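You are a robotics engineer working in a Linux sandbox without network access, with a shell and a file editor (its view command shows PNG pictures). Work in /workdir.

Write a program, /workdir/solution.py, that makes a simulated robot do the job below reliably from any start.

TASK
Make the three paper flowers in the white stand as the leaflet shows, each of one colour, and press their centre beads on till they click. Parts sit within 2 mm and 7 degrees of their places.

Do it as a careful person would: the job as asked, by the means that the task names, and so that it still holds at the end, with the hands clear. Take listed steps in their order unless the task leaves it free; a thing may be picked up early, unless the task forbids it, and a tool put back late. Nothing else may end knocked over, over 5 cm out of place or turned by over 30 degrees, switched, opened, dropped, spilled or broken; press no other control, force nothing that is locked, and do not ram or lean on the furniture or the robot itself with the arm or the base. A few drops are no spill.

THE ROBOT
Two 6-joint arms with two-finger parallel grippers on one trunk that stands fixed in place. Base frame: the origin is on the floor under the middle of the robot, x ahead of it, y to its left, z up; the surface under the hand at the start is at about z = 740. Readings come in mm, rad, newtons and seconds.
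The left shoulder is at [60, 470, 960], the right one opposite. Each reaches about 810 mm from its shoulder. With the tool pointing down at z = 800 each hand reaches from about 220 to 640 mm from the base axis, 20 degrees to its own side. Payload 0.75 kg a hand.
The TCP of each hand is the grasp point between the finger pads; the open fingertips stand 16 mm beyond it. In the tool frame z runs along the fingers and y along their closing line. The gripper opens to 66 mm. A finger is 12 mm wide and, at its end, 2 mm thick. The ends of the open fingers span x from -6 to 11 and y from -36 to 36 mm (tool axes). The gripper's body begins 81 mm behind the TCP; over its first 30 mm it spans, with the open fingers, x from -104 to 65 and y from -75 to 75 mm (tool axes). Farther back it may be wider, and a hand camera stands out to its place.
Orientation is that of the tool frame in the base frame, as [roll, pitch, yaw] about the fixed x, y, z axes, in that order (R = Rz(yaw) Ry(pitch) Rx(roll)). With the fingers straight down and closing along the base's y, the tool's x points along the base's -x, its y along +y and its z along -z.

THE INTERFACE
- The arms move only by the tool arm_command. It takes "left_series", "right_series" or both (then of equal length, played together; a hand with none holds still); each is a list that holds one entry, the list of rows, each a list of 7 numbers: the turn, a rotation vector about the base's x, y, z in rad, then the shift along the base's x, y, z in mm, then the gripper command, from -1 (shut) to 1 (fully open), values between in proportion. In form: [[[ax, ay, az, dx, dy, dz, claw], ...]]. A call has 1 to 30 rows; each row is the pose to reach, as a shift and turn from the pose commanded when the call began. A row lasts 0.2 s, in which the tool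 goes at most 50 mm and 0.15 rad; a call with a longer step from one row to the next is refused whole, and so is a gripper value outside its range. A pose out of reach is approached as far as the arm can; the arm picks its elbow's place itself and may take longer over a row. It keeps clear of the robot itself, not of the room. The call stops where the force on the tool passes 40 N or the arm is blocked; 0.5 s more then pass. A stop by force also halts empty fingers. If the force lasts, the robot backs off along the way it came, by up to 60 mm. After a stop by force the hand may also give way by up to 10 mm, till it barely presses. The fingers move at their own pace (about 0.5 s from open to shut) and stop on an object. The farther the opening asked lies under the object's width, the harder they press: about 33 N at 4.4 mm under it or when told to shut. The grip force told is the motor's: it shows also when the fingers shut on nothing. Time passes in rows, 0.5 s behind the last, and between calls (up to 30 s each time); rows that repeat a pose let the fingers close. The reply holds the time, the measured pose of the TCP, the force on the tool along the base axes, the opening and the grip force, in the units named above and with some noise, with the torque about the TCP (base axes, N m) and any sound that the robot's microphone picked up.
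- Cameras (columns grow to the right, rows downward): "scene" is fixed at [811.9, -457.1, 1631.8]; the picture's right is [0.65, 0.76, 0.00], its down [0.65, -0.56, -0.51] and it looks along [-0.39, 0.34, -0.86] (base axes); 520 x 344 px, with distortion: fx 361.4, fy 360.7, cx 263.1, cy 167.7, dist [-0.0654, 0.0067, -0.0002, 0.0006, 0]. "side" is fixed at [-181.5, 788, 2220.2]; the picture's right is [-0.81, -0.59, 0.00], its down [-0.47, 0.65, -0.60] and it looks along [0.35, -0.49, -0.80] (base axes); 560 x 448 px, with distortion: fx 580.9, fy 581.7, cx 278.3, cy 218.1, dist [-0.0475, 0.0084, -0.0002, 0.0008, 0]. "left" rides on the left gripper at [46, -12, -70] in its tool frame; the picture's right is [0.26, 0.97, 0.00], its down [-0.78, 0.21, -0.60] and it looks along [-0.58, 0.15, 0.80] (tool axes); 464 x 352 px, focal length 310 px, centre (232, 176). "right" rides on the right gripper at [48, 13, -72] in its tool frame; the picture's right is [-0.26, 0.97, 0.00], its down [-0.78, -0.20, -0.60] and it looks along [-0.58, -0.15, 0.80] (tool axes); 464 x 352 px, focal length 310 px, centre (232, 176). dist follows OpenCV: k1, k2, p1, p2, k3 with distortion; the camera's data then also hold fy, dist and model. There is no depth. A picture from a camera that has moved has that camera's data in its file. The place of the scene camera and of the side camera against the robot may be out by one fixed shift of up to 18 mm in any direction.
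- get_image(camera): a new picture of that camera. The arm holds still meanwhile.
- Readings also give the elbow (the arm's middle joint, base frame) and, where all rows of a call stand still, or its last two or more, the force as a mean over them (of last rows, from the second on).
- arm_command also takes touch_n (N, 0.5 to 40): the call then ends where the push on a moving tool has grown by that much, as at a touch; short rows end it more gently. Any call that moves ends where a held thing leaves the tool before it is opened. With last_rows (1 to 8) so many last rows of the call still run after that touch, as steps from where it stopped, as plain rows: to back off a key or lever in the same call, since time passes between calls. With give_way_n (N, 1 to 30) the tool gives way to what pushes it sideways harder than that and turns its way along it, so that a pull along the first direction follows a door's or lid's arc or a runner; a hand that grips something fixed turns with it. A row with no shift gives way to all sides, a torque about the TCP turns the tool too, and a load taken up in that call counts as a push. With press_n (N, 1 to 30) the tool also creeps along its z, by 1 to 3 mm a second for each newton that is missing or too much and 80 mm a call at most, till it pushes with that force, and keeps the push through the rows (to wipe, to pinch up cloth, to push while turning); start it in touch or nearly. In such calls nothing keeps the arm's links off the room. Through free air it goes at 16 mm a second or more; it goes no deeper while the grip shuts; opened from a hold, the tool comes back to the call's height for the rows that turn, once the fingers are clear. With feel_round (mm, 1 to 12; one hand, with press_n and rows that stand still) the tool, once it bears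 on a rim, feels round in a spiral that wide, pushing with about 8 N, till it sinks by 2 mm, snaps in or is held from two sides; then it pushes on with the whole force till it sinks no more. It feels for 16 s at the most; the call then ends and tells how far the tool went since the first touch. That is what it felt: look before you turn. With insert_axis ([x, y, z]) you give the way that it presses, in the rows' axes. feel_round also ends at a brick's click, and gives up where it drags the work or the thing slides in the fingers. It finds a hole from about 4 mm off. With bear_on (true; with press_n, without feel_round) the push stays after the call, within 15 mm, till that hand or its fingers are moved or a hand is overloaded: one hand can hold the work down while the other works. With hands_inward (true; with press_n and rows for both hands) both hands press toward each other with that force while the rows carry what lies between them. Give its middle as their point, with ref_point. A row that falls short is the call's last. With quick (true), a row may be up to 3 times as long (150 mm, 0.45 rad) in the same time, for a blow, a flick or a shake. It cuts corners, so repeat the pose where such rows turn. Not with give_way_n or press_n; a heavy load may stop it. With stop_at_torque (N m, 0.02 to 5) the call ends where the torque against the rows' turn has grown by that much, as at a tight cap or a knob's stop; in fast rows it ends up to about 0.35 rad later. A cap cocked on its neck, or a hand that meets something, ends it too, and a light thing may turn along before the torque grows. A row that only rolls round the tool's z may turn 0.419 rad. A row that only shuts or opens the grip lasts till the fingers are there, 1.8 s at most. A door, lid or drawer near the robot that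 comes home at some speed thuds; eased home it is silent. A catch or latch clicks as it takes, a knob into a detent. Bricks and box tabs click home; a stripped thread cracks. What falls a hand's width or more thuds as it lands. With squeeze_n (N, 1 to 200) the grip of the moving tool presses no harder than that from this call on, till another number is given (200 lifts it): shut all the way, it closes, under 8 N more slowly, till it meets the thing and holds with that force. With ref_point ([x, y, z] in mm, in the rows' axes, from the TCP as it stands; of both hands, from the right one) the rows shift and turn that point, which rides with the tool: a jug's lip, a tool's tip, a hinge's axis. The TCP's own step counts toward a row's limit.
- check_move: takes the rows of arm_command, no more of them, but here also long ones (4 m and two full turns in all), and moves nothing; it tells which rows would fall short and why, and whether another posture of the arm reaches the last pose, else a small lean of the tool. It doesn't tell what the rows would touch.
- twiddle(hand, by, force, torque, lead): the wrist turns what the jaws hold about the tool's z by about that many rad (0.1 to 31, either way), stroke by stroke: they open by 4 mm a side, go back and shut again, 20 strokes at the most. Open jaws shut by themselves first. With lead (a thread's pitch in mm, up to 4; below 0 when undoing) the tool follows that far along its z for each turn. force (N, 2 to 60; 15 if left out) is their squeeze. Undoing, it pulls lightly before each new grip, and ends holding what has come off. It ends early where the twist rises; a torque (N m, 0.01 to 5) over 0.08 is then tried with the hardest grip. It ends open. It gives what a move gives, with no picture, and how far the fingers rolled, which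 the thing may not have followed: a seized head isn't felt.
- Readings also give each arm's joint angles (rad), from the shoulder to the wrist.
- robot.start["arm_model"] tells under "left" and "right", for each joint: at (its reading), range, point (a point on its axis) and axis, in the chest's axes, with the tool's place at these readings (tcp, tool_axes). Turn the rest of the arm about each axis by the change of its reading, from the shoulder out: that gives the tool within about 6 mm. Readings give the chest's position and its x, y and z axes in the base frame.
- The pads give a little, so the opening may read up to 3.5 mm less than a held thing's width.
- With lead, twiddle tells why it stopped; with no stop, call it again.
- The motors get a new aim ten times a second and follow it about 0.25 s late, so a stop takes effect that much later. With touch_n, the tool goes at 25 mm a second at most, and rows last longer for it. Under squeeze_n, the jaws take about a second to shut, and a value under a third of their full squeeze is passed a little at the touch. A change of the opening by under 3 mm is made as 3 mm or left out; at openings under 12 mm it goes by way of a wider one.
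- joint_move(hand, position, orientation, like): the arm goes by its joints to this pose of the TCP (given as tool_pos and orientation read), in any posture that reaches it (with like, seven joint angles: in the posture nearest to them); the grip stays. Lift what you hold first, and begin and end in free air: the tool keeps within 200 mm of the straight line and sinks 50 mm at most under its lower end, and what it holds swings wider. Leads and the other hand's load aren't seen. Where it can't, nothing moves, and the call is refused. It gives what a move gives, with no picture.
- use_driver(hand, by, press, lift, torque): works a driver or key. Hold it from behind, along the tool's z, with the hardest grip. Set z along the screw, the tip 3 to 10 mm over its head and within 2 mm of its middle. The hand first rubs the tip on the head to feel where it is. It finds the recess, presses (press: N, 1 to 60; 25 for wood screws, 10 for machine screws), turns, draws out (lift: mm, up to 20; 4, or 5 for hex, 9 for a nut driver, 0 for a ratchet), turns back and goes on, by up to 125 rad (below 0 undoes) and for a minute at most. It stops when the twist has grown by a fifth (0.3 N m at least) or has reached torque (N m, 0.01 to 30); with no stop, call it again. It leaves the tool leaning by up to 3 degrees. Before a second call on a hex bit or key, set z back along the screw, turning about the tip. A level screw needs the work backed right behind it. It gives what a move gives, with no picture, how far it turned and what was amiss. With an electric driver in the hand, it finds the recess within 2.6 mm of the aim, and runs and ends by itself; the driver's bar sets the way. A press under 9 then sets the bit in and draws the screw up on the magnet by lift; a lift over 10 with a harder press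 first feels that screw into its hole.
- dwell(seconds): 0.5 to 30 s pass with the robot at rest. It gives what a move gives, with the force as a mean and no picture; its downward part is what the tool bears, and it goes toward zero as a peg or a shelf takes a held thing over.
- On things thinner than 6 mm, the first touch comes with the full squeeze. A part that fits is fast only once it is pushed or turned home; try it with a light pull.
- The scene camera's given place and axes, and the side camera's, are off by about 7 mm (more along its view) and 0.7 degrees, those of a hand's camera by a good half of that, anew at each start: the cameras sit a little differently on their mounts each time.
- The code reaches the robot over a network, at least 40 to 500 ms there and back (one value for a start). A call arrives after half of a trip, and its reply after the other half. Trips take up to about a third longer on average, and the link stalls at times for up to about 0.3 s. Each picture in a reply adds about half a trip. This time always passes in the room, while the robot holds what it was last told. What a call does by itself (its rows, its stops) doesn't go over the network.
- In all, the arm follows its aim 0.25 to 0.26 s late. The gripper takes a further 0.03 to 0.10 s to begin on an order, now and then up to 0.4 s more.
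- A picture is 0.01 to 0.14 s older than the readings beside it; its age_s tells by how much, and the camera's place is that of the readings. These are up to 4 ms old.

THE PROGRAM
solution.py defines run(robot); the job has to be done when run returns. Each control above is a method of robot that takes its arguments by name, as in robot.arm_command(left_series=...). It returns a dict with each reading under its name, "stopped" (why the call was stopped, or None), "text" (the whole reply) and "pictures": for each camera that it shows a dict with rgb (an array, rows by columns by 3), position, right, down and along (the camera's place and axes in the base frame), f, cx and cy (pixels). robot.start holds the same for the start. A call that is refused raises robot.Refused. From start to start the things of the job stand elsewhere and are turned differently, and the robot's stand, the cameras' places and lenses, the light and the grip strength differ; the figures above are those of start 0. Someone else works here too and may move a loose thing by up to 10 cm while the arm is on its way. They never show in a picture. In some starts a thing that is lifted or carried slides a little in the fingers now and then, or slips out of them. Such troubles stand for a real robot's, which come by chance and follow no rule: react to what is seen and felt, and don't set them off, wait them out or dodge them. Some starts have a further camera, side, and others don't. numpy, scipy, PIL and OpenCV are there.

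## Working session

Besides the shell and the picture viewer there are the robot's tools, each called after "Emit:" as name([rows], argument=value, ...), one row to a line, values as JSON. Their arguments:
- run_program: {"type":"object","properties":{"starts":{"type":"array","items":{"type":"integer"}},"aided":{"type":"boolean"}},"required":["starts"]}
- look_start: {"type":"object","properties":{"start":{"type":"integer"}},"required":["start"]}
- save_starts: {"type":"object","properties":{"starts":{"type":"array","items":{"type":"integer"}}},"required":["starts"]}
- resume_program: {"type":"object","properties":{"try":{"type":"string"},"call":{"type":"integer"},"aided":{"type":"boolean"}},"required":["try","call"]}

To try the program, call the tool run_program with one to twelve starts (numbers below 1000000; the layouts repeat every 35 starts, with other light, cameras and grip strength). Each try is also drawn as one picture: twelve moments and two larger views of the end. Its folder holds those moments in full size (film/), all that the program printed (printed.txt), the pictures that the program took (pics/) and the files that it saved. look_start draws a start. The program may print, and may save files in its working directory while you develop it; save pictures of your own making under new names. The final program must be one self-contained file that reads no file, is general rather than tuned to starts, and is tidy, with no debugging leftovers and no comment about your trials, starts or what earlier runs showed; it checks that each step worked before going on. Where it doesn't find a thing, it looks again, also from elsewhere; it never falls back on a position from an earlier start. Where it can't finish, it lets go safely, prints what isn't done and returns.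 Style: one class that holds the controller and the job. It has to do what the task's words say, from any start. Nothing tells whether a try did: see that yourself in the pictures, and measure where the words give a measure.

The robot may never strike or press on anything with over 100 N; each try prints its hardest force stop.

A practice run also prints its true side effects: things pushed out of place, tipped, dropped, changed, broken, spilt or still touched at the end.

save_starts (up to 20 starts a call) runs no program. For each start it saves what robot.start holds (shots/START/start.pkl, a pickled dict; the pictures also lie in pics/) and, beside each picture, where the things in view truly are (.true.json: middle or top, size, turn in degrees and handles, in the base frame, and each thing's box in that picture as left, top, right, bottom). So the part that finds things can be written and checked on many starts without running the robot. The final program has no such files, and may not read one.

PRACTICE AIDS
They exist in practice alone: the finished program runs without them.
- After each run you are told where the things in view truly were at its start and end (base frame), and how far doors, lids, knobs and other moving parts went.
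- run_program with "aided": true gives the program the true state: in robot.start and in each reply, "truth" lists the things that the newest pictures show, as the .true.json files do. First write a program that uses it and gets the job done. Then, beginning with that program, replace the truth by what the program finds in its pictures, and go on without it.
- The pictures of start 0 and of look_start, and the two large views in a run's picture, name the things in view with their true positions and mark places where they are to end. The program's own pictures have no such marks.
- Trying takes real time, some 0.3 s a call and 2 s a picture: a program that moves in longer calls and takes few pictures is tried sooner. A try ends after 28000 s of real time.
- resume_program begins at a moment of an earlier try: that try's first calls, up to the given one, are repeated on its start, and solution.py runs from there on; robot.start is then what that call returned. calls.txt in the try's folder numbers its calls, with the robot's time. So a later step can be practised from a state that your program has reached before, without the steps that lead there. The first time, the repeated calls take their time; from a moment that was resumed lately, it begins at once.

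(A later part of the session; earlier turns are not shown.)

```bash
cd /workdir; cat src/j_job.py
```

```text
    # ------------------------------------------------------------ the steps

    def lay_card(self, side, _):
        """Drops the card into the stand's recess, which two of its holes tell the place of."""
        hover = shifted(self.tool_for(side, "card", None), self.stand.pose[:3, 3] + 18 * UP)
        holes = {}
        for x in (-PITCH, PITCH, 0.0):
            hole = self.sight(side, hover, find_hole, apply(self.stand.pose, [x, 0, -RECESS]), 8) if len(holes) < 2 else None
            if hole is not None:
                holes[x] = hole
        if len(holes) < 2:
            raise RuntimeError("there is no view past the card")
        low, high = sorted(holes)
        along = holes[high] - holes[low]
        if abs(length(along) - (high - low)) > 2.5:
            self.stand.sure = False
            raise RuntimeError("the stand's holes don't agree")
        middle = (holes[low] + holes[high] - (low + high) * unit(along)) / 2
        self.move_stand(frame(middle + RECESS * UP, rotation(2, heading(along))))
        self.travel(side, shifted(self.tool_for(side, "card", None), self.stand.pose[:3, 3] + 18 * UP))
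        self.fit_load(self.look(side))
        tool = shifted(self.tool_for(side, "card", None), self.release_pose("card", None)[:3, 3])
        self.lower(side, tool, (5, 0), -1)
        self.let_go(side, self.seat("card", None), 6)
        self.rise(side, 20)

    def settle_card(self, *_):
        """Looks at the card in the stand, and draws each of its ends into the recess if it lies on the rim."""
        ends = box_corners((-87, 87), [0], [RECESS])
        for left in range(5, -1, -1):
            for shot in self.views_of(apply(self.stand.pose, box_corners(np.linspace(-105, 105, 9), (-34, 34), [0])), 230):
                rim = find_rim(shot, self.stand.pose)
                if rim is not None:
                    break
            else:
                self.stand.sure = False
                raise RuntimeError("the stand isn't where it was")
            seat = shifted(rim, -RECESS * UP)
            card, miss = fit(SHAPES["card"], ["green"], seat, [shot], (5, 0.01, 1e-4, 0.05), (4, 2, 0, 0))
            self.move_stand(frame(on_level(shot, project(shot, rim[:3, 3]), STAND_Z), rim[:3, :3]))
            offsets = apply(invert(seat) @ card, ends) - ends
            print('card seat', offsets.round(1).tolist(), round(float(miss), 3), 'rim z', rim[2, 3].round(1))  # DEBUG
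            if miss > FAIR_MISS["card"] or length(offsets).max() > 14:
                return False
            if max(np.abs(offsets).max(), 0.85 * np.ptp(offsets[:, 1])) < (0.85 if left > 2 else 1.1) or not left:
                return length(offsets).max() < 2
            worst = np.argmax(length(offsets))
            shift = -self.stand.pose[:3, :3] @ offsets[worst]
            self.nudge(apply(self.seat("card", None), ends[worst] + offsets[worst] + UP), shift + 0.4 * unit(shift))

    def plant(self, side, flower):
        """Stands a stem in its hole, while the other hand watches its foot."""
        hole, tool = self.line_up(side, flower, find_card_hole, apply(self.stand.pose, [flower.x, 0, -RECESS]), 5, 16)
        self.travel(side, shifted(tool, 16 * UP))
        foot, tried, watched = self.arms[side].held.pose[:3, 3], [], False
        for guess in (0, 3, -3, 6, -6):
            for _ in range(2):
                posted = watched or (len(tried) < 4 and self.post_watcher(side, hole, tried))
                self.fit_load(self.look(side))
                watched = posted and self.watch_stem(side, hole)
                if watched or not posted:
                    break
            tool = self.upright_at(side, hole + (0 if watched else guess) * unit(np.cross(tool[:3, 1], UP)))
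            left = self.lower(side, tool, (9, 5.5, 1, -4.5), RECESS)
            if left > 1.8:
                self.jiggle(side)
                left = self.lower(side, tool, [-4.5], RECESS)
            if self.went_in(side, left) and self.went_in(side, self.lower(side, tool, (-9, -ENTRY), RECESS)):
                self.let_go(side, self.seat("stem", flower))
                self.rise(side, 65)
                return
            print('peck missed')  # DEBUG
            self.glide(side, shifted(tool, 16 * UP), foot, 5.0, force=np.zeros(3))
        raise RuntimeError("the stem missed its hole")

    def find_tip(self, shot, flower):
        """Notes how a flower's stem leans; returns whether the picture shows the tip of its pin."""
        top = find_pin(shot, self.pin_top(flower), 9)
        if top is not None:
            flower.lean = flower.lean + top - self.pin_top(flower)
        print('lean', flower.colour, None if top is None else flower.lean.round(1))  # DEBUG
        return top is not None

    def check_stem(self, _, flower):
        """Whether a stem's pin is seen over its hole."""
        flower.lean = np.zeros(3)
        return any(self.find_tip(shot, flower) for shot in self.close_views(self.pin_top(flower)))

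    def check_under(self, side, flower):
        """Makes sure, by the last picture past the held part, that the part under it still lies as it should."""
        under = self.laid_under(self.arms[side].held.part.kind, flower)
        if under.kind != "stem":
            seat, shot = self.on_pin(under.kind, flower), self.past_load(self.arms[side].shot)
            pose, plainness = find_spin(shot, under.kind, seat)
            turned = plainness > 0.45 and abs(turn_between(seat, pose)[2]) > 1.4 * ASKEW
            if turned or not has_colour(shot, under.kind, under.colour, pose):
                under.sure = False
                raise RuntimeError(f"the {NAMES[under.kind]} doesn't lie as it did")

    def depth_for(self, side, flower, tool):
        """How far the held part is led down its pin from a pose at the tip; the fingertips stay out of the cup under it."""
        held = self.arms[side].held
        under = self.laid_under(held.part.kind, flower).kind
        depth = self.pin_top(flower)[2] - self.release_pose(held.part.kind, flower)[2, 3]
        if under in CUPS:
            rim = self.seat(under, flower)[2, 3] + SHAPES[under].height
            depth = min(depth, apply(tool, finger_ends(0))[:, 2].min() - rim + 0.5)
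        print('depth', round(depth, 1))  # DEBUG
        if depth < 2:
            held.tries = TRIES_PER_GRASP
            raise RuntimeError(f"the {NAMES[held.part.kind]} sits badly in the fingers")
        return max(depth, 4.5)

    def over_pin(self, side, tool, top):
        """Feels the held part onto a pin's top, from a pose of the tool with its foot there; returns both, corrected.

        The pin shows through the hub of a cup or collar. A bead hides it, and is tried a little to either side instead.
        """
        held = self.arms[side].held
        aside = 1.3 * rotation(2, heading(tool[:3, 0]) + np.pi / 2 * (held.tries - 1))[:, 0]
        self.travel(side, shifted(tool, 13 * UP))
        self.lower(side, tool, [7], 0)
        for step in (0, 1, -2):
            if held.part.kind == "bead":
                top = top + step * aside
                tool = shifted(tool, step * aside)
            self.lower(side, tool, [4], 0)
            if held.part.kind != "bead":
                shot = self.look(side)
                if step:
                    self.fit_load(shot)
                top = find_pin_under(shot, shot.tool @ held.pose, SHAPES[held.part.kind].hub, top)
                tool = shifted(tool, top - apply(tool, held.pose[:3, 3]))
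            free = self.lower(side, tool, (2, 0, -2), 0) < 1.7
            if free:
                break
        if held.part.kind == "bead" and not free:
            raise RuntimeError("the bead doesn't find the pin")
        if not self.went_in(side, self.lower(side, tool, [-4.5], 0)):
            held.tries += TRIES_PER_GRASP * (held.part.kind == "bead")
            raise RuntimeError(f"the {NAMES[held.part.kind]} missed the pin")
        return tool, top

    def pin_shows(self, side, flower):
        """Whether the pin's top is seen in or over the held part's hub."""
        shot = self.look(side)
        pose = shot.tool @ self.arms[side].held.pose
        return find_pin(shot, apply(pose, apply(invert(pose), self.pin_top(flower)) * UP), 4) is not None

    @staticmethod
    def right_up(flower):
        """Notes that a leaning pin is being brought back near its place; returns the shift that does so."""
        shift = -flower.lean * max(1 - 1.5 / max(length(flower.lean), 1e-6), 0)
        flower.lean = flower.lean + shift
        return shift

    def thread(self, side, flower):
        """Threads a collar, a cup or a bead onto a flower's pin."""
        kind, upright = self.arms[side].held.part.kind, self.pin_top(flower) - flower.lean
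        height = max(self.pin_top(each)[2] for each in self.flowers) - upright[2] + 10
        top, tool = self.line_up(side, flower, find_pin, self.pin_top(flower), 8, height)
        flower.lean = top - upright
        self.check_under(side, flower)
        if kind == "bead":
            self.bead = self.arms[side].held.part
        depth = self.depth_for(side, flower, tool)
        tool, top = self.over_pin(side, tool, top)
        flower.lean = top - upright
        self.lower(side, shifted(tool, self.right_up(flower)), np.linspace(-4.5, -depth, int(depth / 7) + 2)[1:], 0)
        if kind != "bead" and not self.pin_shows(side, flower):
            raise RuntimeError(f"the {NAMES[kind]} isn't on the pin")
        self.leave_on_pin(side, flower)

    def leave_on_pin(self, side, flower):
        """Lets go of a part on its pin, and backs out of the cups under it."""
        kind = self.arms[side].held.part.kind
        self.let_go(side, self.on_pin(kind, flower), PLAY[kind])
        self.rise(side, 7, 3.5)
        self.rise(side, self.pin_top(flower)[2] + 26 - apply(self.tool_pose(side), FINGERTIPS)[2])
        if kind == "bead":
            self.open_to(side, 45)

    def check_petals(self, part, flower):
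        """Whether a cup or collar is seen uppermost on its pin; None if it lay askew and had to be turned."""
        for shot in self.close_views(self.pin_top(flower)):
            pose = find_petals(shot, part.kind, part.colour, self.on_pin(part.kind, flower)) if self.find_tip(shot, flower) else None
            if pose is not None:
                break
        else:
            return False
        goal = frame(pose[:3, 3] + UP, self.seat(part.kind, flower)[:3, :3])
        if abs(turn_between(pose, goal)[2]) < ASKEW:
            return True
        side = self.take_hold(part, pose, goal)
        grasp = self.arms[side].held.pose
        try:
            self.glide(side, frame(apply(self.tool_pose(side) @ grasp, UP), goal[:3, :3]) @ invert(grasp), grasp[:3, 3], force=np.zeros(3))
        finally:
            self.leave_on_pin(side, flower)
        return None

    def straddle(self, bead):
        """Lets the dome of a bead at a pose nest lightly between two fingertips; returns the hand and the dome's middle in its frame.

        Where the tool has to lean, it leans along the closing line, so that the push can still go straight down.
        """
        axes, tilts = all_round(0, 10, 20, 29, 38)
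        axes, tilts = (axes[:, None] @ rotation(2, [np.pi / 2, -np.pi / 2])).reshape(-1, 3, 3), np.repeat(tilts, 2)
        shape, gaps = SHAPES["bead"], STRADDLE + 6 * tilts
        middles = FINGERTIPS * [1, 1, 0] + np.outer(TIP + np.sqrt(shape.radius ** 2 - gaps ** 2 / 4), UP)
        tools = frame(apply(bead, shape.waist * UP) + 2 * axes[..., 2] * [1, 1, 0], axes) @ frame(-middles)
        side, best = self.easiest([tools], 7 * tilts, gaps.max(), self.obstacles_round(bead))
        self.set_opening(side, 45)
        self.travel(side, shifted(tools[best], 22 * UP))
        seen, miss = fit(shape, ["brown"], bead, [self.look(side)], (3, 1e-3, 1e-4, 1e-4), (3, 1.5, 0, 0))
        print('straddle', side, _p(tools[best]), (seen - bead)[:3, 3].round(1), 'miss %.2f' % miss, gaps[best].round(1))  # DEBUG
        if miss > FAIR_MISS["bead"] + 0.25 * (length((seen - bead)[:3, 3]) < 2):
            raise RuntimeError("the bead isn't where it was")
        tool, middle = shifted(tools[best], (seen - bead)[:3, 3]), middles[best]
        self.set_opening(side, gaps[best])
        self.send(side, [self.arms[side].aim] * 2, squeeze_n=200)
        self.steer(side, shifted(tool, 9 * UP), middle, (1.2, 2.0), 2)
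        self.steer(side, shifted(tool, 3.5 * UP), middle, (0.7, 1.3))
        self.glide(side, shifted(tool, -1.5 * UP), middle, 2.0, force=-0.4 * NUDGE * UP)
        print('touch', (apply(self.tool_pose(side), middle) - apply(tool, middle)).round(1), self.arms[side].opening)  # DEBUG
        return side, middle

    def press(self, side, point):
        """Bears down on the bead with a point of the tool, harder and harder till it clicks, and eases off.

        The commands lead the soft joints by what they give under each force.
        """
        arm = self.arms[side]
        start, aims, spot, trim = arm.aim, [arm.aim], apply(self.tool_pose(side), point), np.zeros(3)
        for force in range(3, 31, 3):
            drift = apply(self.tool_pose(side), point) - spot
            print('press', force - 3, self.bead.clicked, drift.round(1), arm.opening, self.reply[side + '_ft_force'])  # DEBUG
            if self.bead.clicked or drift[2] < -8 or length(drift[:2]) > 6:
                break
            trim = np.r_[trim[:2] - 0.7 * drift[:2], np.clip(drift[2], -4, 0) - 1]
            aims.append(forward(side, inverse(side, shifted(start, trim)) + give_under(side, arm.joints, point, -force * UP)))
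            self.send(side, aims[-1:] * 2)
        self.send(side, aims[::-1])
        print('eased', (apply(self.tool_pose(side), point) - spot).round(1))  # DEBUG

    def fasten(self, part, flower, pose):
        """Sets a flower upright by its bead, which is at a pose, and presses that home unless it has clicked."""
        self.bead = part
        side, point = self.straddle(pose)
        if length(flower.lean) > 2:
            self.glide(side, shifted(self.tool_pose(side), -flower.lean), point, 2.0, force=-NUDGE * UP)
            flower.lean = np.zeros(3)
        if not part.clicked:
            self.press(side, point)
        self.glide(side, shifted(self.tool_pose(side), 5 * UP), point, 2.0, force=np.zeros(3))
        self.set_opening(side, 45)
        self.rise(side, 22)
        if not part.clicked:
            raise RuntimeError("the bead hasn't clicked")

    def check_bead(self, part, flower):
        """Whether a bead is seen on its flower; None if it had to be pressed home or its flower had to be set straight."""
        seat = shifted(self.on_pin("bead", flower), UNCLICKED * (not part.clicked) * UP)
        for shot in self.close_views(self.pin_top(flower)):
            pose, miss = fit(SHAPES["bead"], ["brown"], seat, [shot], (5, 1e-3, 1e-4, 1e-4), (8, 4, 2, 0, 0))
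            print('bead', flower.colour, (pose - seat)[:3, 3].round(1), 'miss %.2f' % miss, part.clicked)  # DEBUG
            if miss < FAIR_MISS["bead"]:
                flower.lean = (pose - self.seat("bead", flower))[:3, 3] * [1, 1, 0]
                bloom = find_bloom(shot, flower.colour, self.on_pin("large", flower))
                if bloom is not None and length((bloom - pose)[:2, 3]) < 5:
                    break
        else:
            return False
        if part.clicked and length(flower.lean) > ASLANT:
            self.locate_stand()
            flower.lean = (pose - self.seat("bead", flower))[:3, 3] * [1, 1, 0]
        if part.clicked and length(flower.lean) < ASLANT:
            return True
        self.fasten(part, flower, pose)
        return None

    def confirm(self, part, flower):
        """Makes sure that a part is in its place; if it isn't, the part under it is in doubt too."""
        check = {"card": self.settle_card, "stem": self.check_stem, "bead": self.check_bead}.get(part.kind, self.check_petals)
        verdict = check(part, flower)
        part.sure = bool(verdict)
        if verdict or verdict is None:
            return
        if flower and self.locate_stand():
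            raise RuntimeError("the stand has moved")
        if flower and part.kind != "stem":
            self.laid_under(part.kind, flower).sure = False
        part.last, part.pose, part.placed, part.clicked = part.pose[:3, 3] * [1, 1, 0] + STAND_Z * UP, None, None, False
        raise RuntimeError(f"the {NAMES[part.kind]} isn't in its place")

    def advance(self, kind, flower):
        """Does the next thing toward putting one part in its place."""
        side = next((side for side, arm in self.arms.items() if arm.held), None)
        parts = [part for part in self.parts if part.kind == kind and not part.placed
                 and (kind not in CUPS or part.colour == flower.colour)]
        if kind == "stem" and self.stem_in(flower):
            self.stem_in(flower).placed = flower
        laid = self.laid(kind, flower)
        shaded = [part for part in self.resting_parts() if part.shaded and part.misses < 3 and kind == "stem"]
        if not self.stand.sure:
            self.locate_stand()
        elif side:
            self.deliver(side, flower, not laid and any(part is self.arms[side].held.part for part in parts))
        elif laid:
            self.confirm(laid, flower)
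        elif shaded:
            self.fetch(shaded[0], flower, due=False)
        else:
            known = [part for part in parts if part.pose is not None]
            lost = [part for part in parts if part.pose is None and part.last is not None]
            self.fetch(self.choose(known, flower) if known and not lost else (lost + parts)[0], flower, due=True)

    def fetch(self, part, flower, due):
        """Does the next thing toward getting a loose part into a hand, to go to its place if it is due there, else aside."""
        if not part.sure:
            self.locate(part)
        elif part.misses >= 3:
            self.shove(part)
        else:
            part.misses += 1
            self.pick(part, self.plan(part, flower, due))

    def deliver(self, side, flower, due):
        """Puts the held part in its place if it is due there and held fit for that; else puts it down."""
        held = self.arms[side].held
        held.tries, held.bound = held.tries + 1, None
        if held.detours or held.tries > TRIES_PER_GRASP or not due:
            self.put_down(side, flower)
            return
        held.bound = Record(seat=self.seat(held.part.kind, flower), holder=flower or self.stand)
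        try:
            {"card": self.lay_card, "stem": self.plant}.get(held.part.kind, self.thread)(side, flower)
        finally:
            if not self.arms[side].held:
                held.part.placed = flower or self.stand

    def attempt(self, action, *arguments):
        """Runs an action, after getting over the last mishap; returns whether it went without one."""
        try:
            if self.troubled:
                self.back_off()
                self.troubled = False
            action(*arguments)
        except (RuntimeError, self.robot.Refused) as trouble:
            print(f"Trouble: {trouble}.")
            self.troubled = True
        return not self.troubled

    def open_steps(self):
        parts = [self.laid(step.kind, step.flower) for step in self.steps]
        return [step for step, part in zip(self.steps, parts) if not (part and part.sure)]

    def follow_leaflet(self):
        """Always works on the first step that is still open. A flower that can't be finished is left as it is."""
        while True:
            stuck = [step.flower for step in self.open_steps() if step.patience <= 0]
            step = next((step for step in self.open_steps() if all(flower and flower is not step.flower for flower in stuck)), None)
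            if step is None:
                return
            step.patience -= 0.2 if self.attempt(self.advance, step.kind, step.flower) else 1

    def withdraw(self):
        """Puts down what a hand still holds and takes both hands away."""
        for side, arm in self.arms.items():
            if arm.held:
                self.put_down(side, self.flowers[-1])
            if not arm.parked:
                self.park(side)

    def work(self):
        """Makes the flowers, and looks each of them over once more at the end."""
        if self.stand.sure or any(self.attempt(self.survey) for _ in range(3)):
            self.follow_leaflet()
            for part in self.parts:
                part.sure &= part.kind != "bead"
            self.follow_leaflet()
        any(self.attempt(self.withdraw) for _ in range(4))
        for step in self.open_steps():
            print(f"Not done: the {NAMES[step.kind]}" + (f" of the {step.flower.colour} flower." if step.flower else "."))
        if not self.open_steps():
            print("The three flowers are made.")
```

```bash
cd /workdir; cat src/g_stock.py; grep -n "Trouble" runs/033_start68/trace.txt | head -8; grep -n "Trouble" runs/033_start74/trace.txt | head -8
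```

```text
    # ------------------------------------------------------------ knowing the table

    def survey(self):
        """Looks at the whole table with both hands, learns the arms' errors and finds the things."""
        for side, arm in self.arms.items():
            if not arm.parked:
                self.park(side)
        offset, sighted = self.new_offset(), True
        for side, arm in self.arms.items():
            shots = self.look_round(side, offset)
            white = white_of([shot.image * arm.white for shot in shots])
            for shot in shots:
                shot.image *= arm.white / white
            arm.white = white
            self.overview += shots
            sighted &= self.find_fingers(side, [shot for shot in self.overview if shot.side == side])
        if not (sighted and self.calibrate()):
            raise RuntimeError("the pictures don't yet tell where the cameras are")
        self.find_furniture()
        self.stand.pose = find_bare_stand([without(shot, easel_body(self.easel)) for shot in self.overview])
        if self.stand.pose is None:
            raise RuntimeError("the stand isn't seen")
        self.stand.sure = True
        if self.stand.pose[1, 0] < 0:
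            self.stand.pose = self.stand.pose @ frame(axes=rotation(2, np.pi))
        self.spot_parts(self.parts, self.overview)
        self.note_shade()

    def note_shade(self):
        """Marks the parts that the flowers would keep the hands from, which are moved aside before the stems go up."""
        for part in self.resting_parts():
            if part.kind not in ("card", "stem"):
                now, later = (self.take_costs(part, part.pose, 1.0, later=later).min() for later in (False, True))
                part.shaded = later > max(now + 1, RELAY)
                print('shaded', part.kind, part.colour, _p(part.pose), now.round(1), later.round(1)) if later > now + 0.7 else None  # DEBUG

    def find_furniture(self):
        """Finds the two boards, the leaflet, the sheet of brown cardboard, and where the table is bare."""
        boards = [find_board(self.overview, GRID[..., 1] * MIRROR[side] > 100, np.radians(np.arange(-15, 16, 1.5))) for side in SIDES]
        if any(board is None for board in boards):
            raise RuntimeError("a board isn't seen")
        self.boards, self.easel = boards, find_easel(self.overview)
        self.cardboard = grow(blur(votes(self.overview, "wood", TABLE_Z), 8) > 0.45, 5)
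        self.plain = plainness(self.overview, self.cardboard)
        self.furnish()

    def furnish(self):
        """Notes the leaflet, and what is fixed on the boards, as obstacles."""
        self.blocks = [apply(self.boards[1], block) for block in BLOCKS]
        self.fixtures = np.concatenate([moved_balls(pose, body) for pose, body in zip([*self.boards, self.easel], FITTINGS)])

    def track_board(self, spot):
        """Looks for the board that was under a spot; returns how it has moved, with all that lies on it, or None."""
        for k, (side, before) in enumerate(zip(SIDES, self.boards)):
            if lies_over(before, BOARD_HALF, spot):
                board = find_board(self.look_round(side, self.new_offset()), length(GRID - before[:2, 3]) < 140,
                                   heading(before[:, 0]) + np.radians(np.arange(-45, 46, 3)))
                print('board', _p(before), board is not None and _p(board))  # DEBUG
                if board is None or length(apply(board, FITTINGS[0][:, :3]) - apply(before, FITTINGS[0][:, :3])).max() < 6:
                    return None
                for part in self.resting_parts():
                    if not part.placed and lies_over(before, BOARD_HALF, part.pose[:3, 3]):
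                        part.pose = board @ invert(before) @ part.pose
                self.boards[k] = board
                self.furnish()
                return board @ invert(before)
        return None

    def floor_under(self, points, margin=2.0):
        """The height of the stand's top, a board or else the table under points."""
        on_board = np.any([lies_over(board, BOARD_HALF, points, margin) for board in self.boards], 0)
        return np.where(lies_over(self.stand.pose, STAND_HALF, points, margin), STAND_Z, np.where(on_board, BOARD_Z, TABLE_Z))

    def settled(self, kind, pose):
        """A loose part's fitted pose, set flat or on its side on the floor if it is nearly so.

        The height of its rim tells whether a cup or collar is upside down.
        """
        shape, middle = SHAPES[kind], apply(pose, SHAPES[kind].centre)
        if middle[2] > STAND_Z + 40 and kind != "stem":
            return pose
        if kind in ("collar", *CUPS) and abs(pose[2, 2]) > 0.985:
            rim = apply(pose, (shape.height - 0.5) * UP)
            low = rim[2] - self.floor_under(rim) < 0.45 * shape.height or pose[2, 2] < 0
            axes = rotation(2, heading(pose[:, 0])) @ rotation(0, np.pi * low)
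            middle = rim + axes @ (shape.centre - (shape.height - 0.5) * UP)
        elif pose[2, 2] > (0.75 if kind in ROUND else 0.985):
            axes = rotation(2, heading(pose[:, 0]))
        elif kind in ROUND and abs(pose[2, 2]) < 0.75 - 0.6 * (kind == "stem"):
            axes = side_axes(kind, heading(pose[:, 2]))
        else:
            return pose
        rest = resting(shape, middle, axes, self.floor_under(middle))
        return rest if abs(apply(rest, shape.centre)[2] - middle[2]) < 4.5 else frame(middle - axes @ shape.centre, axes)

    def lookalikes(self, part):
        return [other for other in self.resting_parts(but=part) if other.colour == part.colour]

    def alone(self, shot, part):
        """The picture without the known things that could be taken for a part."""
        return without(shot, *(outline_of(other) for other in self.lookalikes(part)))

    def clear_for(self, shot, part, floor):
        """The picture without what could hide a loose part on a floor, or be taken for it."""
        bodies = [outline_of(other) for other in self.resting_parts(but=part) if not (other.kind == "card" and other.placed)
                  and (other.colour == part.colour or part.kind in ("card", "stem")
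                       or (other.placed and outline_of(other)[:, 2].max() > floor + 30))]
        if floor < STAND_Z - 20:
            bodies += [apply(self.stand.pose, SHAPES["stand"].points), *self.blocks]
        elif part.colour == "green":
            shot = without_moss(shot, apply(self.stand.pose, SHAPES["stand"].points))
        return without(shot, easel_body(self.easel), *bodies)

    def floors(self):
        """The heights at which a loose part may lie, each with the cells of the grid where it may."""
        over_stand = self.floor_under(np.dstack([GRID, GRID[..., :1]])) == STAND_Z
        tips = [self.pin_top(flower) for flower in self.flowers if self.laid("collar", flower)]
        return [(BOARD_Z - 3, ~over_stand), (STAND_Z, over_stand), *((tip[2] - 15, length(GRID - tip[:2]) < 40) for tip in tips)]

    def spot_parts(self, parts, shots, doubt=0.0):
        """Gives a place to those of some parts that the pictures show, with an outline that fits fairly or leaves some doubt."""
        for kinds in (["card"], ["stem"], ["collar"], CUPS, ["bead"]):
            for colour in TINTS:
                missing = [part for part in parts if part.kind in kinds and part.colour == colour]
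                for miss, kind, pose in self.sightings(missing, shots, doubt) if missing else ():
                    part = next((part for part in missing if part.kind == kind and part.pose is None), None)
                    if part:
                        part.pose, part.miss, part.sure = pose, miss, kind != "bead"

    def sightings(self, parts, shots, doubt):
        """Where the pictures show some parts of one colour, as (miss, kind, pose), the best first."""
        kinds, colour, found = [part.kind for part in parts], parts[0].colour, []
        views = [self.alone(without(shot, easel_body(self.easel)), parts[0]) for shot in shots]
        if kinds == ["card"]:
            for floor in (CARD_Z, BOARD_Z, TABLE_Z, STAND_Z):
                face = find_card(views, floor + 3)
                if face is not None:
                    pose, miss = fit(SHAPES["card"], [colour], shifted(face, -3 * UP), best_views(views, SHAPES["card"], face, 5),
                                     (3, 1e-3, 1e-4, 0.03), (3, 1.5))
                    found.append((miss + 0.02 * (floor != CARD_Z), "card", pose))
            return sorted(found, key=lambda sighting: sighting[0])
        if "stem" in kinds:
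            found = [(0.0, "stem", frame([*place, min(self.floor_under(np.r_[place, 0]), BOARD_Z)]))
                     for place in find_standing_stems(views, self.blocks)][:len(kinds)]
            shots = [without(shot, *(apply(pose, rings((9, 0), (9, STEM))) for _, _, pose in found)) for shot in shots]
        for floor, allowed in self.floors():
            left = list((Counter(kinds) - Counter(kind for miss, kind, _ in found if miss < 0.1 or len(kinds) > 1)).elements())
            if left:
                loose = find_loose([self.clear_for(shot, parts[0], floor) for shot in shots], colour, left, floor, allowed,
                                   FAIR_MISS[kinds[0]] + 0.05 + doubt * (floor <= STAND_Z))
                found += [(miss, kind, self.settled(kind, pose)) for miss, kind, pose in loose]
        return sorted(found, key=lambda sighting: sighting[0])

    def patches(self, part, shots):
        """The likeliest spots at which the pictures show a part's colour and no known thing is."""
        found = []
        for floor, allowed in self.floors():
            likely = patchiness([self.clear_for(shot, part, floor) for shot in shots], part.colour, floor) * allowed
            likely[self.cardboard] *= 0.25
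            found += [(on_grid(likely, place[None])[0], np.r_[place, floor + 10]) for place in peaks(likely, 0.1, 50, 2)]
        print('patches', [(round(float(a), 2), b.round().tolist()) for a, b in found])  # DEBUG
        return [spot for _, spot in sorted(found, key=lambda patch: -patch[0])[:2]]

    def viewpoints(self, side, points, distance, tilts, obstacles):
        """Tool poses from which the camera looks at some points, and their costs. Tilts (degrees) map to costs."""
        arm, axes = self.arms[side], all_round(*tilts)[0]
        eye = arm.model.mount[:3, 3]
        poses = frame(points.mean(0) - axes @ (eye + distance * unit(FINGERTIPS + [4, 0, 0] - eye)), axes)
        costs = self.pose_costs(side, poses, OPEN, obstacles, 10, least=12) + np.repeat(list(tilts.values()), 24)
        costs += 0.1 * length(self.joints_for(side, poses) - arm.joints)
        costs -= 3 * sample(self.free_view(side, OPEN), self.seen_from(side, poses, points)).mean(-1)
        return poses[np.isfinite(costs)], costs[np.isfinite(costs)]

    def views_of(self, points, distance, count=2):
        """Pictures of some points from different directions, taken one by one, by an empty hand if it gets there.

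        Where neither hand gets so close, they are taken from farther off.
        """
        points = np.atleast_2d(points)
        target = points.mean(0)
        sides = sorted(SIDES, key=lambda side: length(target - SHOULDER[side]) + 120 * self.arms[side].parked
                       + 900 * bool(self.arms[side].held))
        ways = np.zeros((0, 3))
        for farther, side in product((1.0, 1.45, 2.1), sides):
            arm = self.arms[side]
            if len(ways) >= count:
                return
            poses, costs = self.viewpoints(side, points, farther * distance, DOWNWARD, self.obstacles())
            for pose in poses[np.argsort(costs)]:
                way = unit(apply(pose, arm.model.mount[:3, 3]) - target)
                if len(ways) < count and (length(ways - way) > 0.35).all():
                    if not arm.held:
                        self.set_opening(side, OPEN)
                    self.travel(side, pose)
                    ways = np.r_[ways, [way]]
                    yield self.past_load(self.look(side))

    def close_views(self, point):
        """Pictures of a point from above; the first is from where an empty hand stands, if that is just over it."""
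        for side, arm in self.arms.items():
            if not arm.held and length(apply(self.tool_pose(side), FINGERTIPS) - point - 30 * UP) < 45:
                yield self.look(side)
        yield from self.views_of(point, 130)

    def searches(self, spot):
        """Ever wider rounds of pictures: of a spot, if one is given, and then of the whole table."""
        if spot is not None:
            yield list(self.views_of(spot, 280, 3))
        offset = self.new_offset()
        for side in SIDES if spot is None or spot[1] > 0 else SIDES[::-1]:
            if not self.arms[side].held:
                yield self.look_round(side, offset)

    def examine(self, part, spot, doubt):
        """Looks closely for a part at a spot; returns whether it was found. If it lies awkwardly, it is pushed free."""
        shots = []
        for shot in self.views_of(spot, 270 if SHAPES[part.kind].size > 60 else 140, 3):
            shots.append(shot)
            if len(shots) == 2:
                self.spot_parts([part], shots)
                if (part.pose is not None and part.miss < 0.08) or not (part.pose is not None or self.patches(part, shots)):
                    break
                part.pose = None
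        else:
            self.spot_parts([part], shots, doubt)
        part.sure = part.pose is not None and (part.miss < FAIR_MISS[part.kind] + 0.05 or not doubt)
        if part.pose is not None and not part.sure:
            self.shove(part)
        return part.pose is not None

    def locate(self, part):
        """Finds a loose part: from close by where it was last, else from farther off, else on the whole table."""
        centre = SHAPES[part.kind].centre
        last = part.last if part.pose is None else apply(part.pose, centre)
        before, part.pose, part.sure, part.last = part.pose, None, False, last
        if before is not None:
            there = self.examine(part, last, 0.0) and length(apply(part.pose, centre) - last) < 15
            move = None if there else self.track_board(last)
            if move is not None:
                part.pose, part.sure = move @ before, False
            if part.pose is not None:
                return
        for shots in self.searches(last):
            self.spot_parts([part], shots)
            spots = [] if part.pose is None else [apply(part.pose, centre)]
            part.pose, part.sure = None, False
            spots += [spot for spot in self.patches(part, shots) if all(length(spot - other) > 40 for other in spots)]
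            if any(self.examine(part, spot, 0.35 * (part.kind in ("collar", *CUPS) and not on_grid(self.cardboard, spot[None])[0]))
                   for spot in spots):
                return
        part.last = None
        raise RuntimeError(f"a {part.colour} {NAMES[part.kind]} isn't seen")

    def move_stand(self, pose):
        """Notes the stand's pose, turned like the one known before, for it and for all that it holds."""
        pose = pose @ frame(axes=rotation(2, np.pi * (pose[:3, 0] @ self.stand.pose[:3, 0] < 0)))
        for part in self.parts:
            if part.placed:
                part.pose = pose @ invert(self.stand.pose) @ part.pose
        self.stand.pose, self.stand.sure = pose, True

    def locate_stand(self):
        """Finds the stand again, near where it was; returns whether it has moved."""
        middle = self.stand.pose[:3, 3]
        shots = [without(shot, easel_body(self.easel)) for x in (-PITCH, PITCH)
                 for shot in self.views_of(apply(self.stand.pose, [x, 0, 0]), 330)]
        near = length(GRID - middle[:2]) < 130
        pose = find_dressed_stand(shots, near) if self.parts[0].placed else find_bare_stand(shots, near)
        if pose is None:
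            raise RuntimeError("the stand isn't seen")
        before = apply(self.stand.pose, SHAPES["stand"].points)
        self.move_stand(pose)
        for shot in shots:
            rim = find_rim(without(shot, *(as_balls(part.kind, part.pose)[:, :3] for part in self.resting_parts()
                                           if part.kind != "card")), self.stand.pose)
            if rim is not None:
                self.move_stand(frame(on_level(shot, project(shot, rim[:3, 3]), STAND_Z), rim[:3, :3]))
                break
        for flower in self.flowers:
            flower.lean = np.zeros(3)
        print('stand', _p(self.stand.pose), rim is not None)  # DEBUG
        return length(apply(self.stand.pose, SHAPES["stand"].points) - before).max() > 4
30:Trouble: the card isn't where it was.
38:Trouble: the card isn't where it was.
46:Trouble: the card isn't where it was.
59:Trouble: the card isn't where it was.
67:Trouble: the card isn't where it was.
75:Trouble: the card isn't where it was.
90:Trouble: the card isn't where it was.
109:Trouble: the stand's holes don't agree.
30:Trouble: the card isn't where it was.
38:Trouble: the card isn't where it was.
46:Trouble: the card isn't where it was.
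59:Trouble: the card isn't where it was.
67:Trouble: the card isn't where it was.
75:Trouble: the card isn't where it was.
88:Trouble: the card isn't where it was.
96:Trouble: the card isn't where it was.
```

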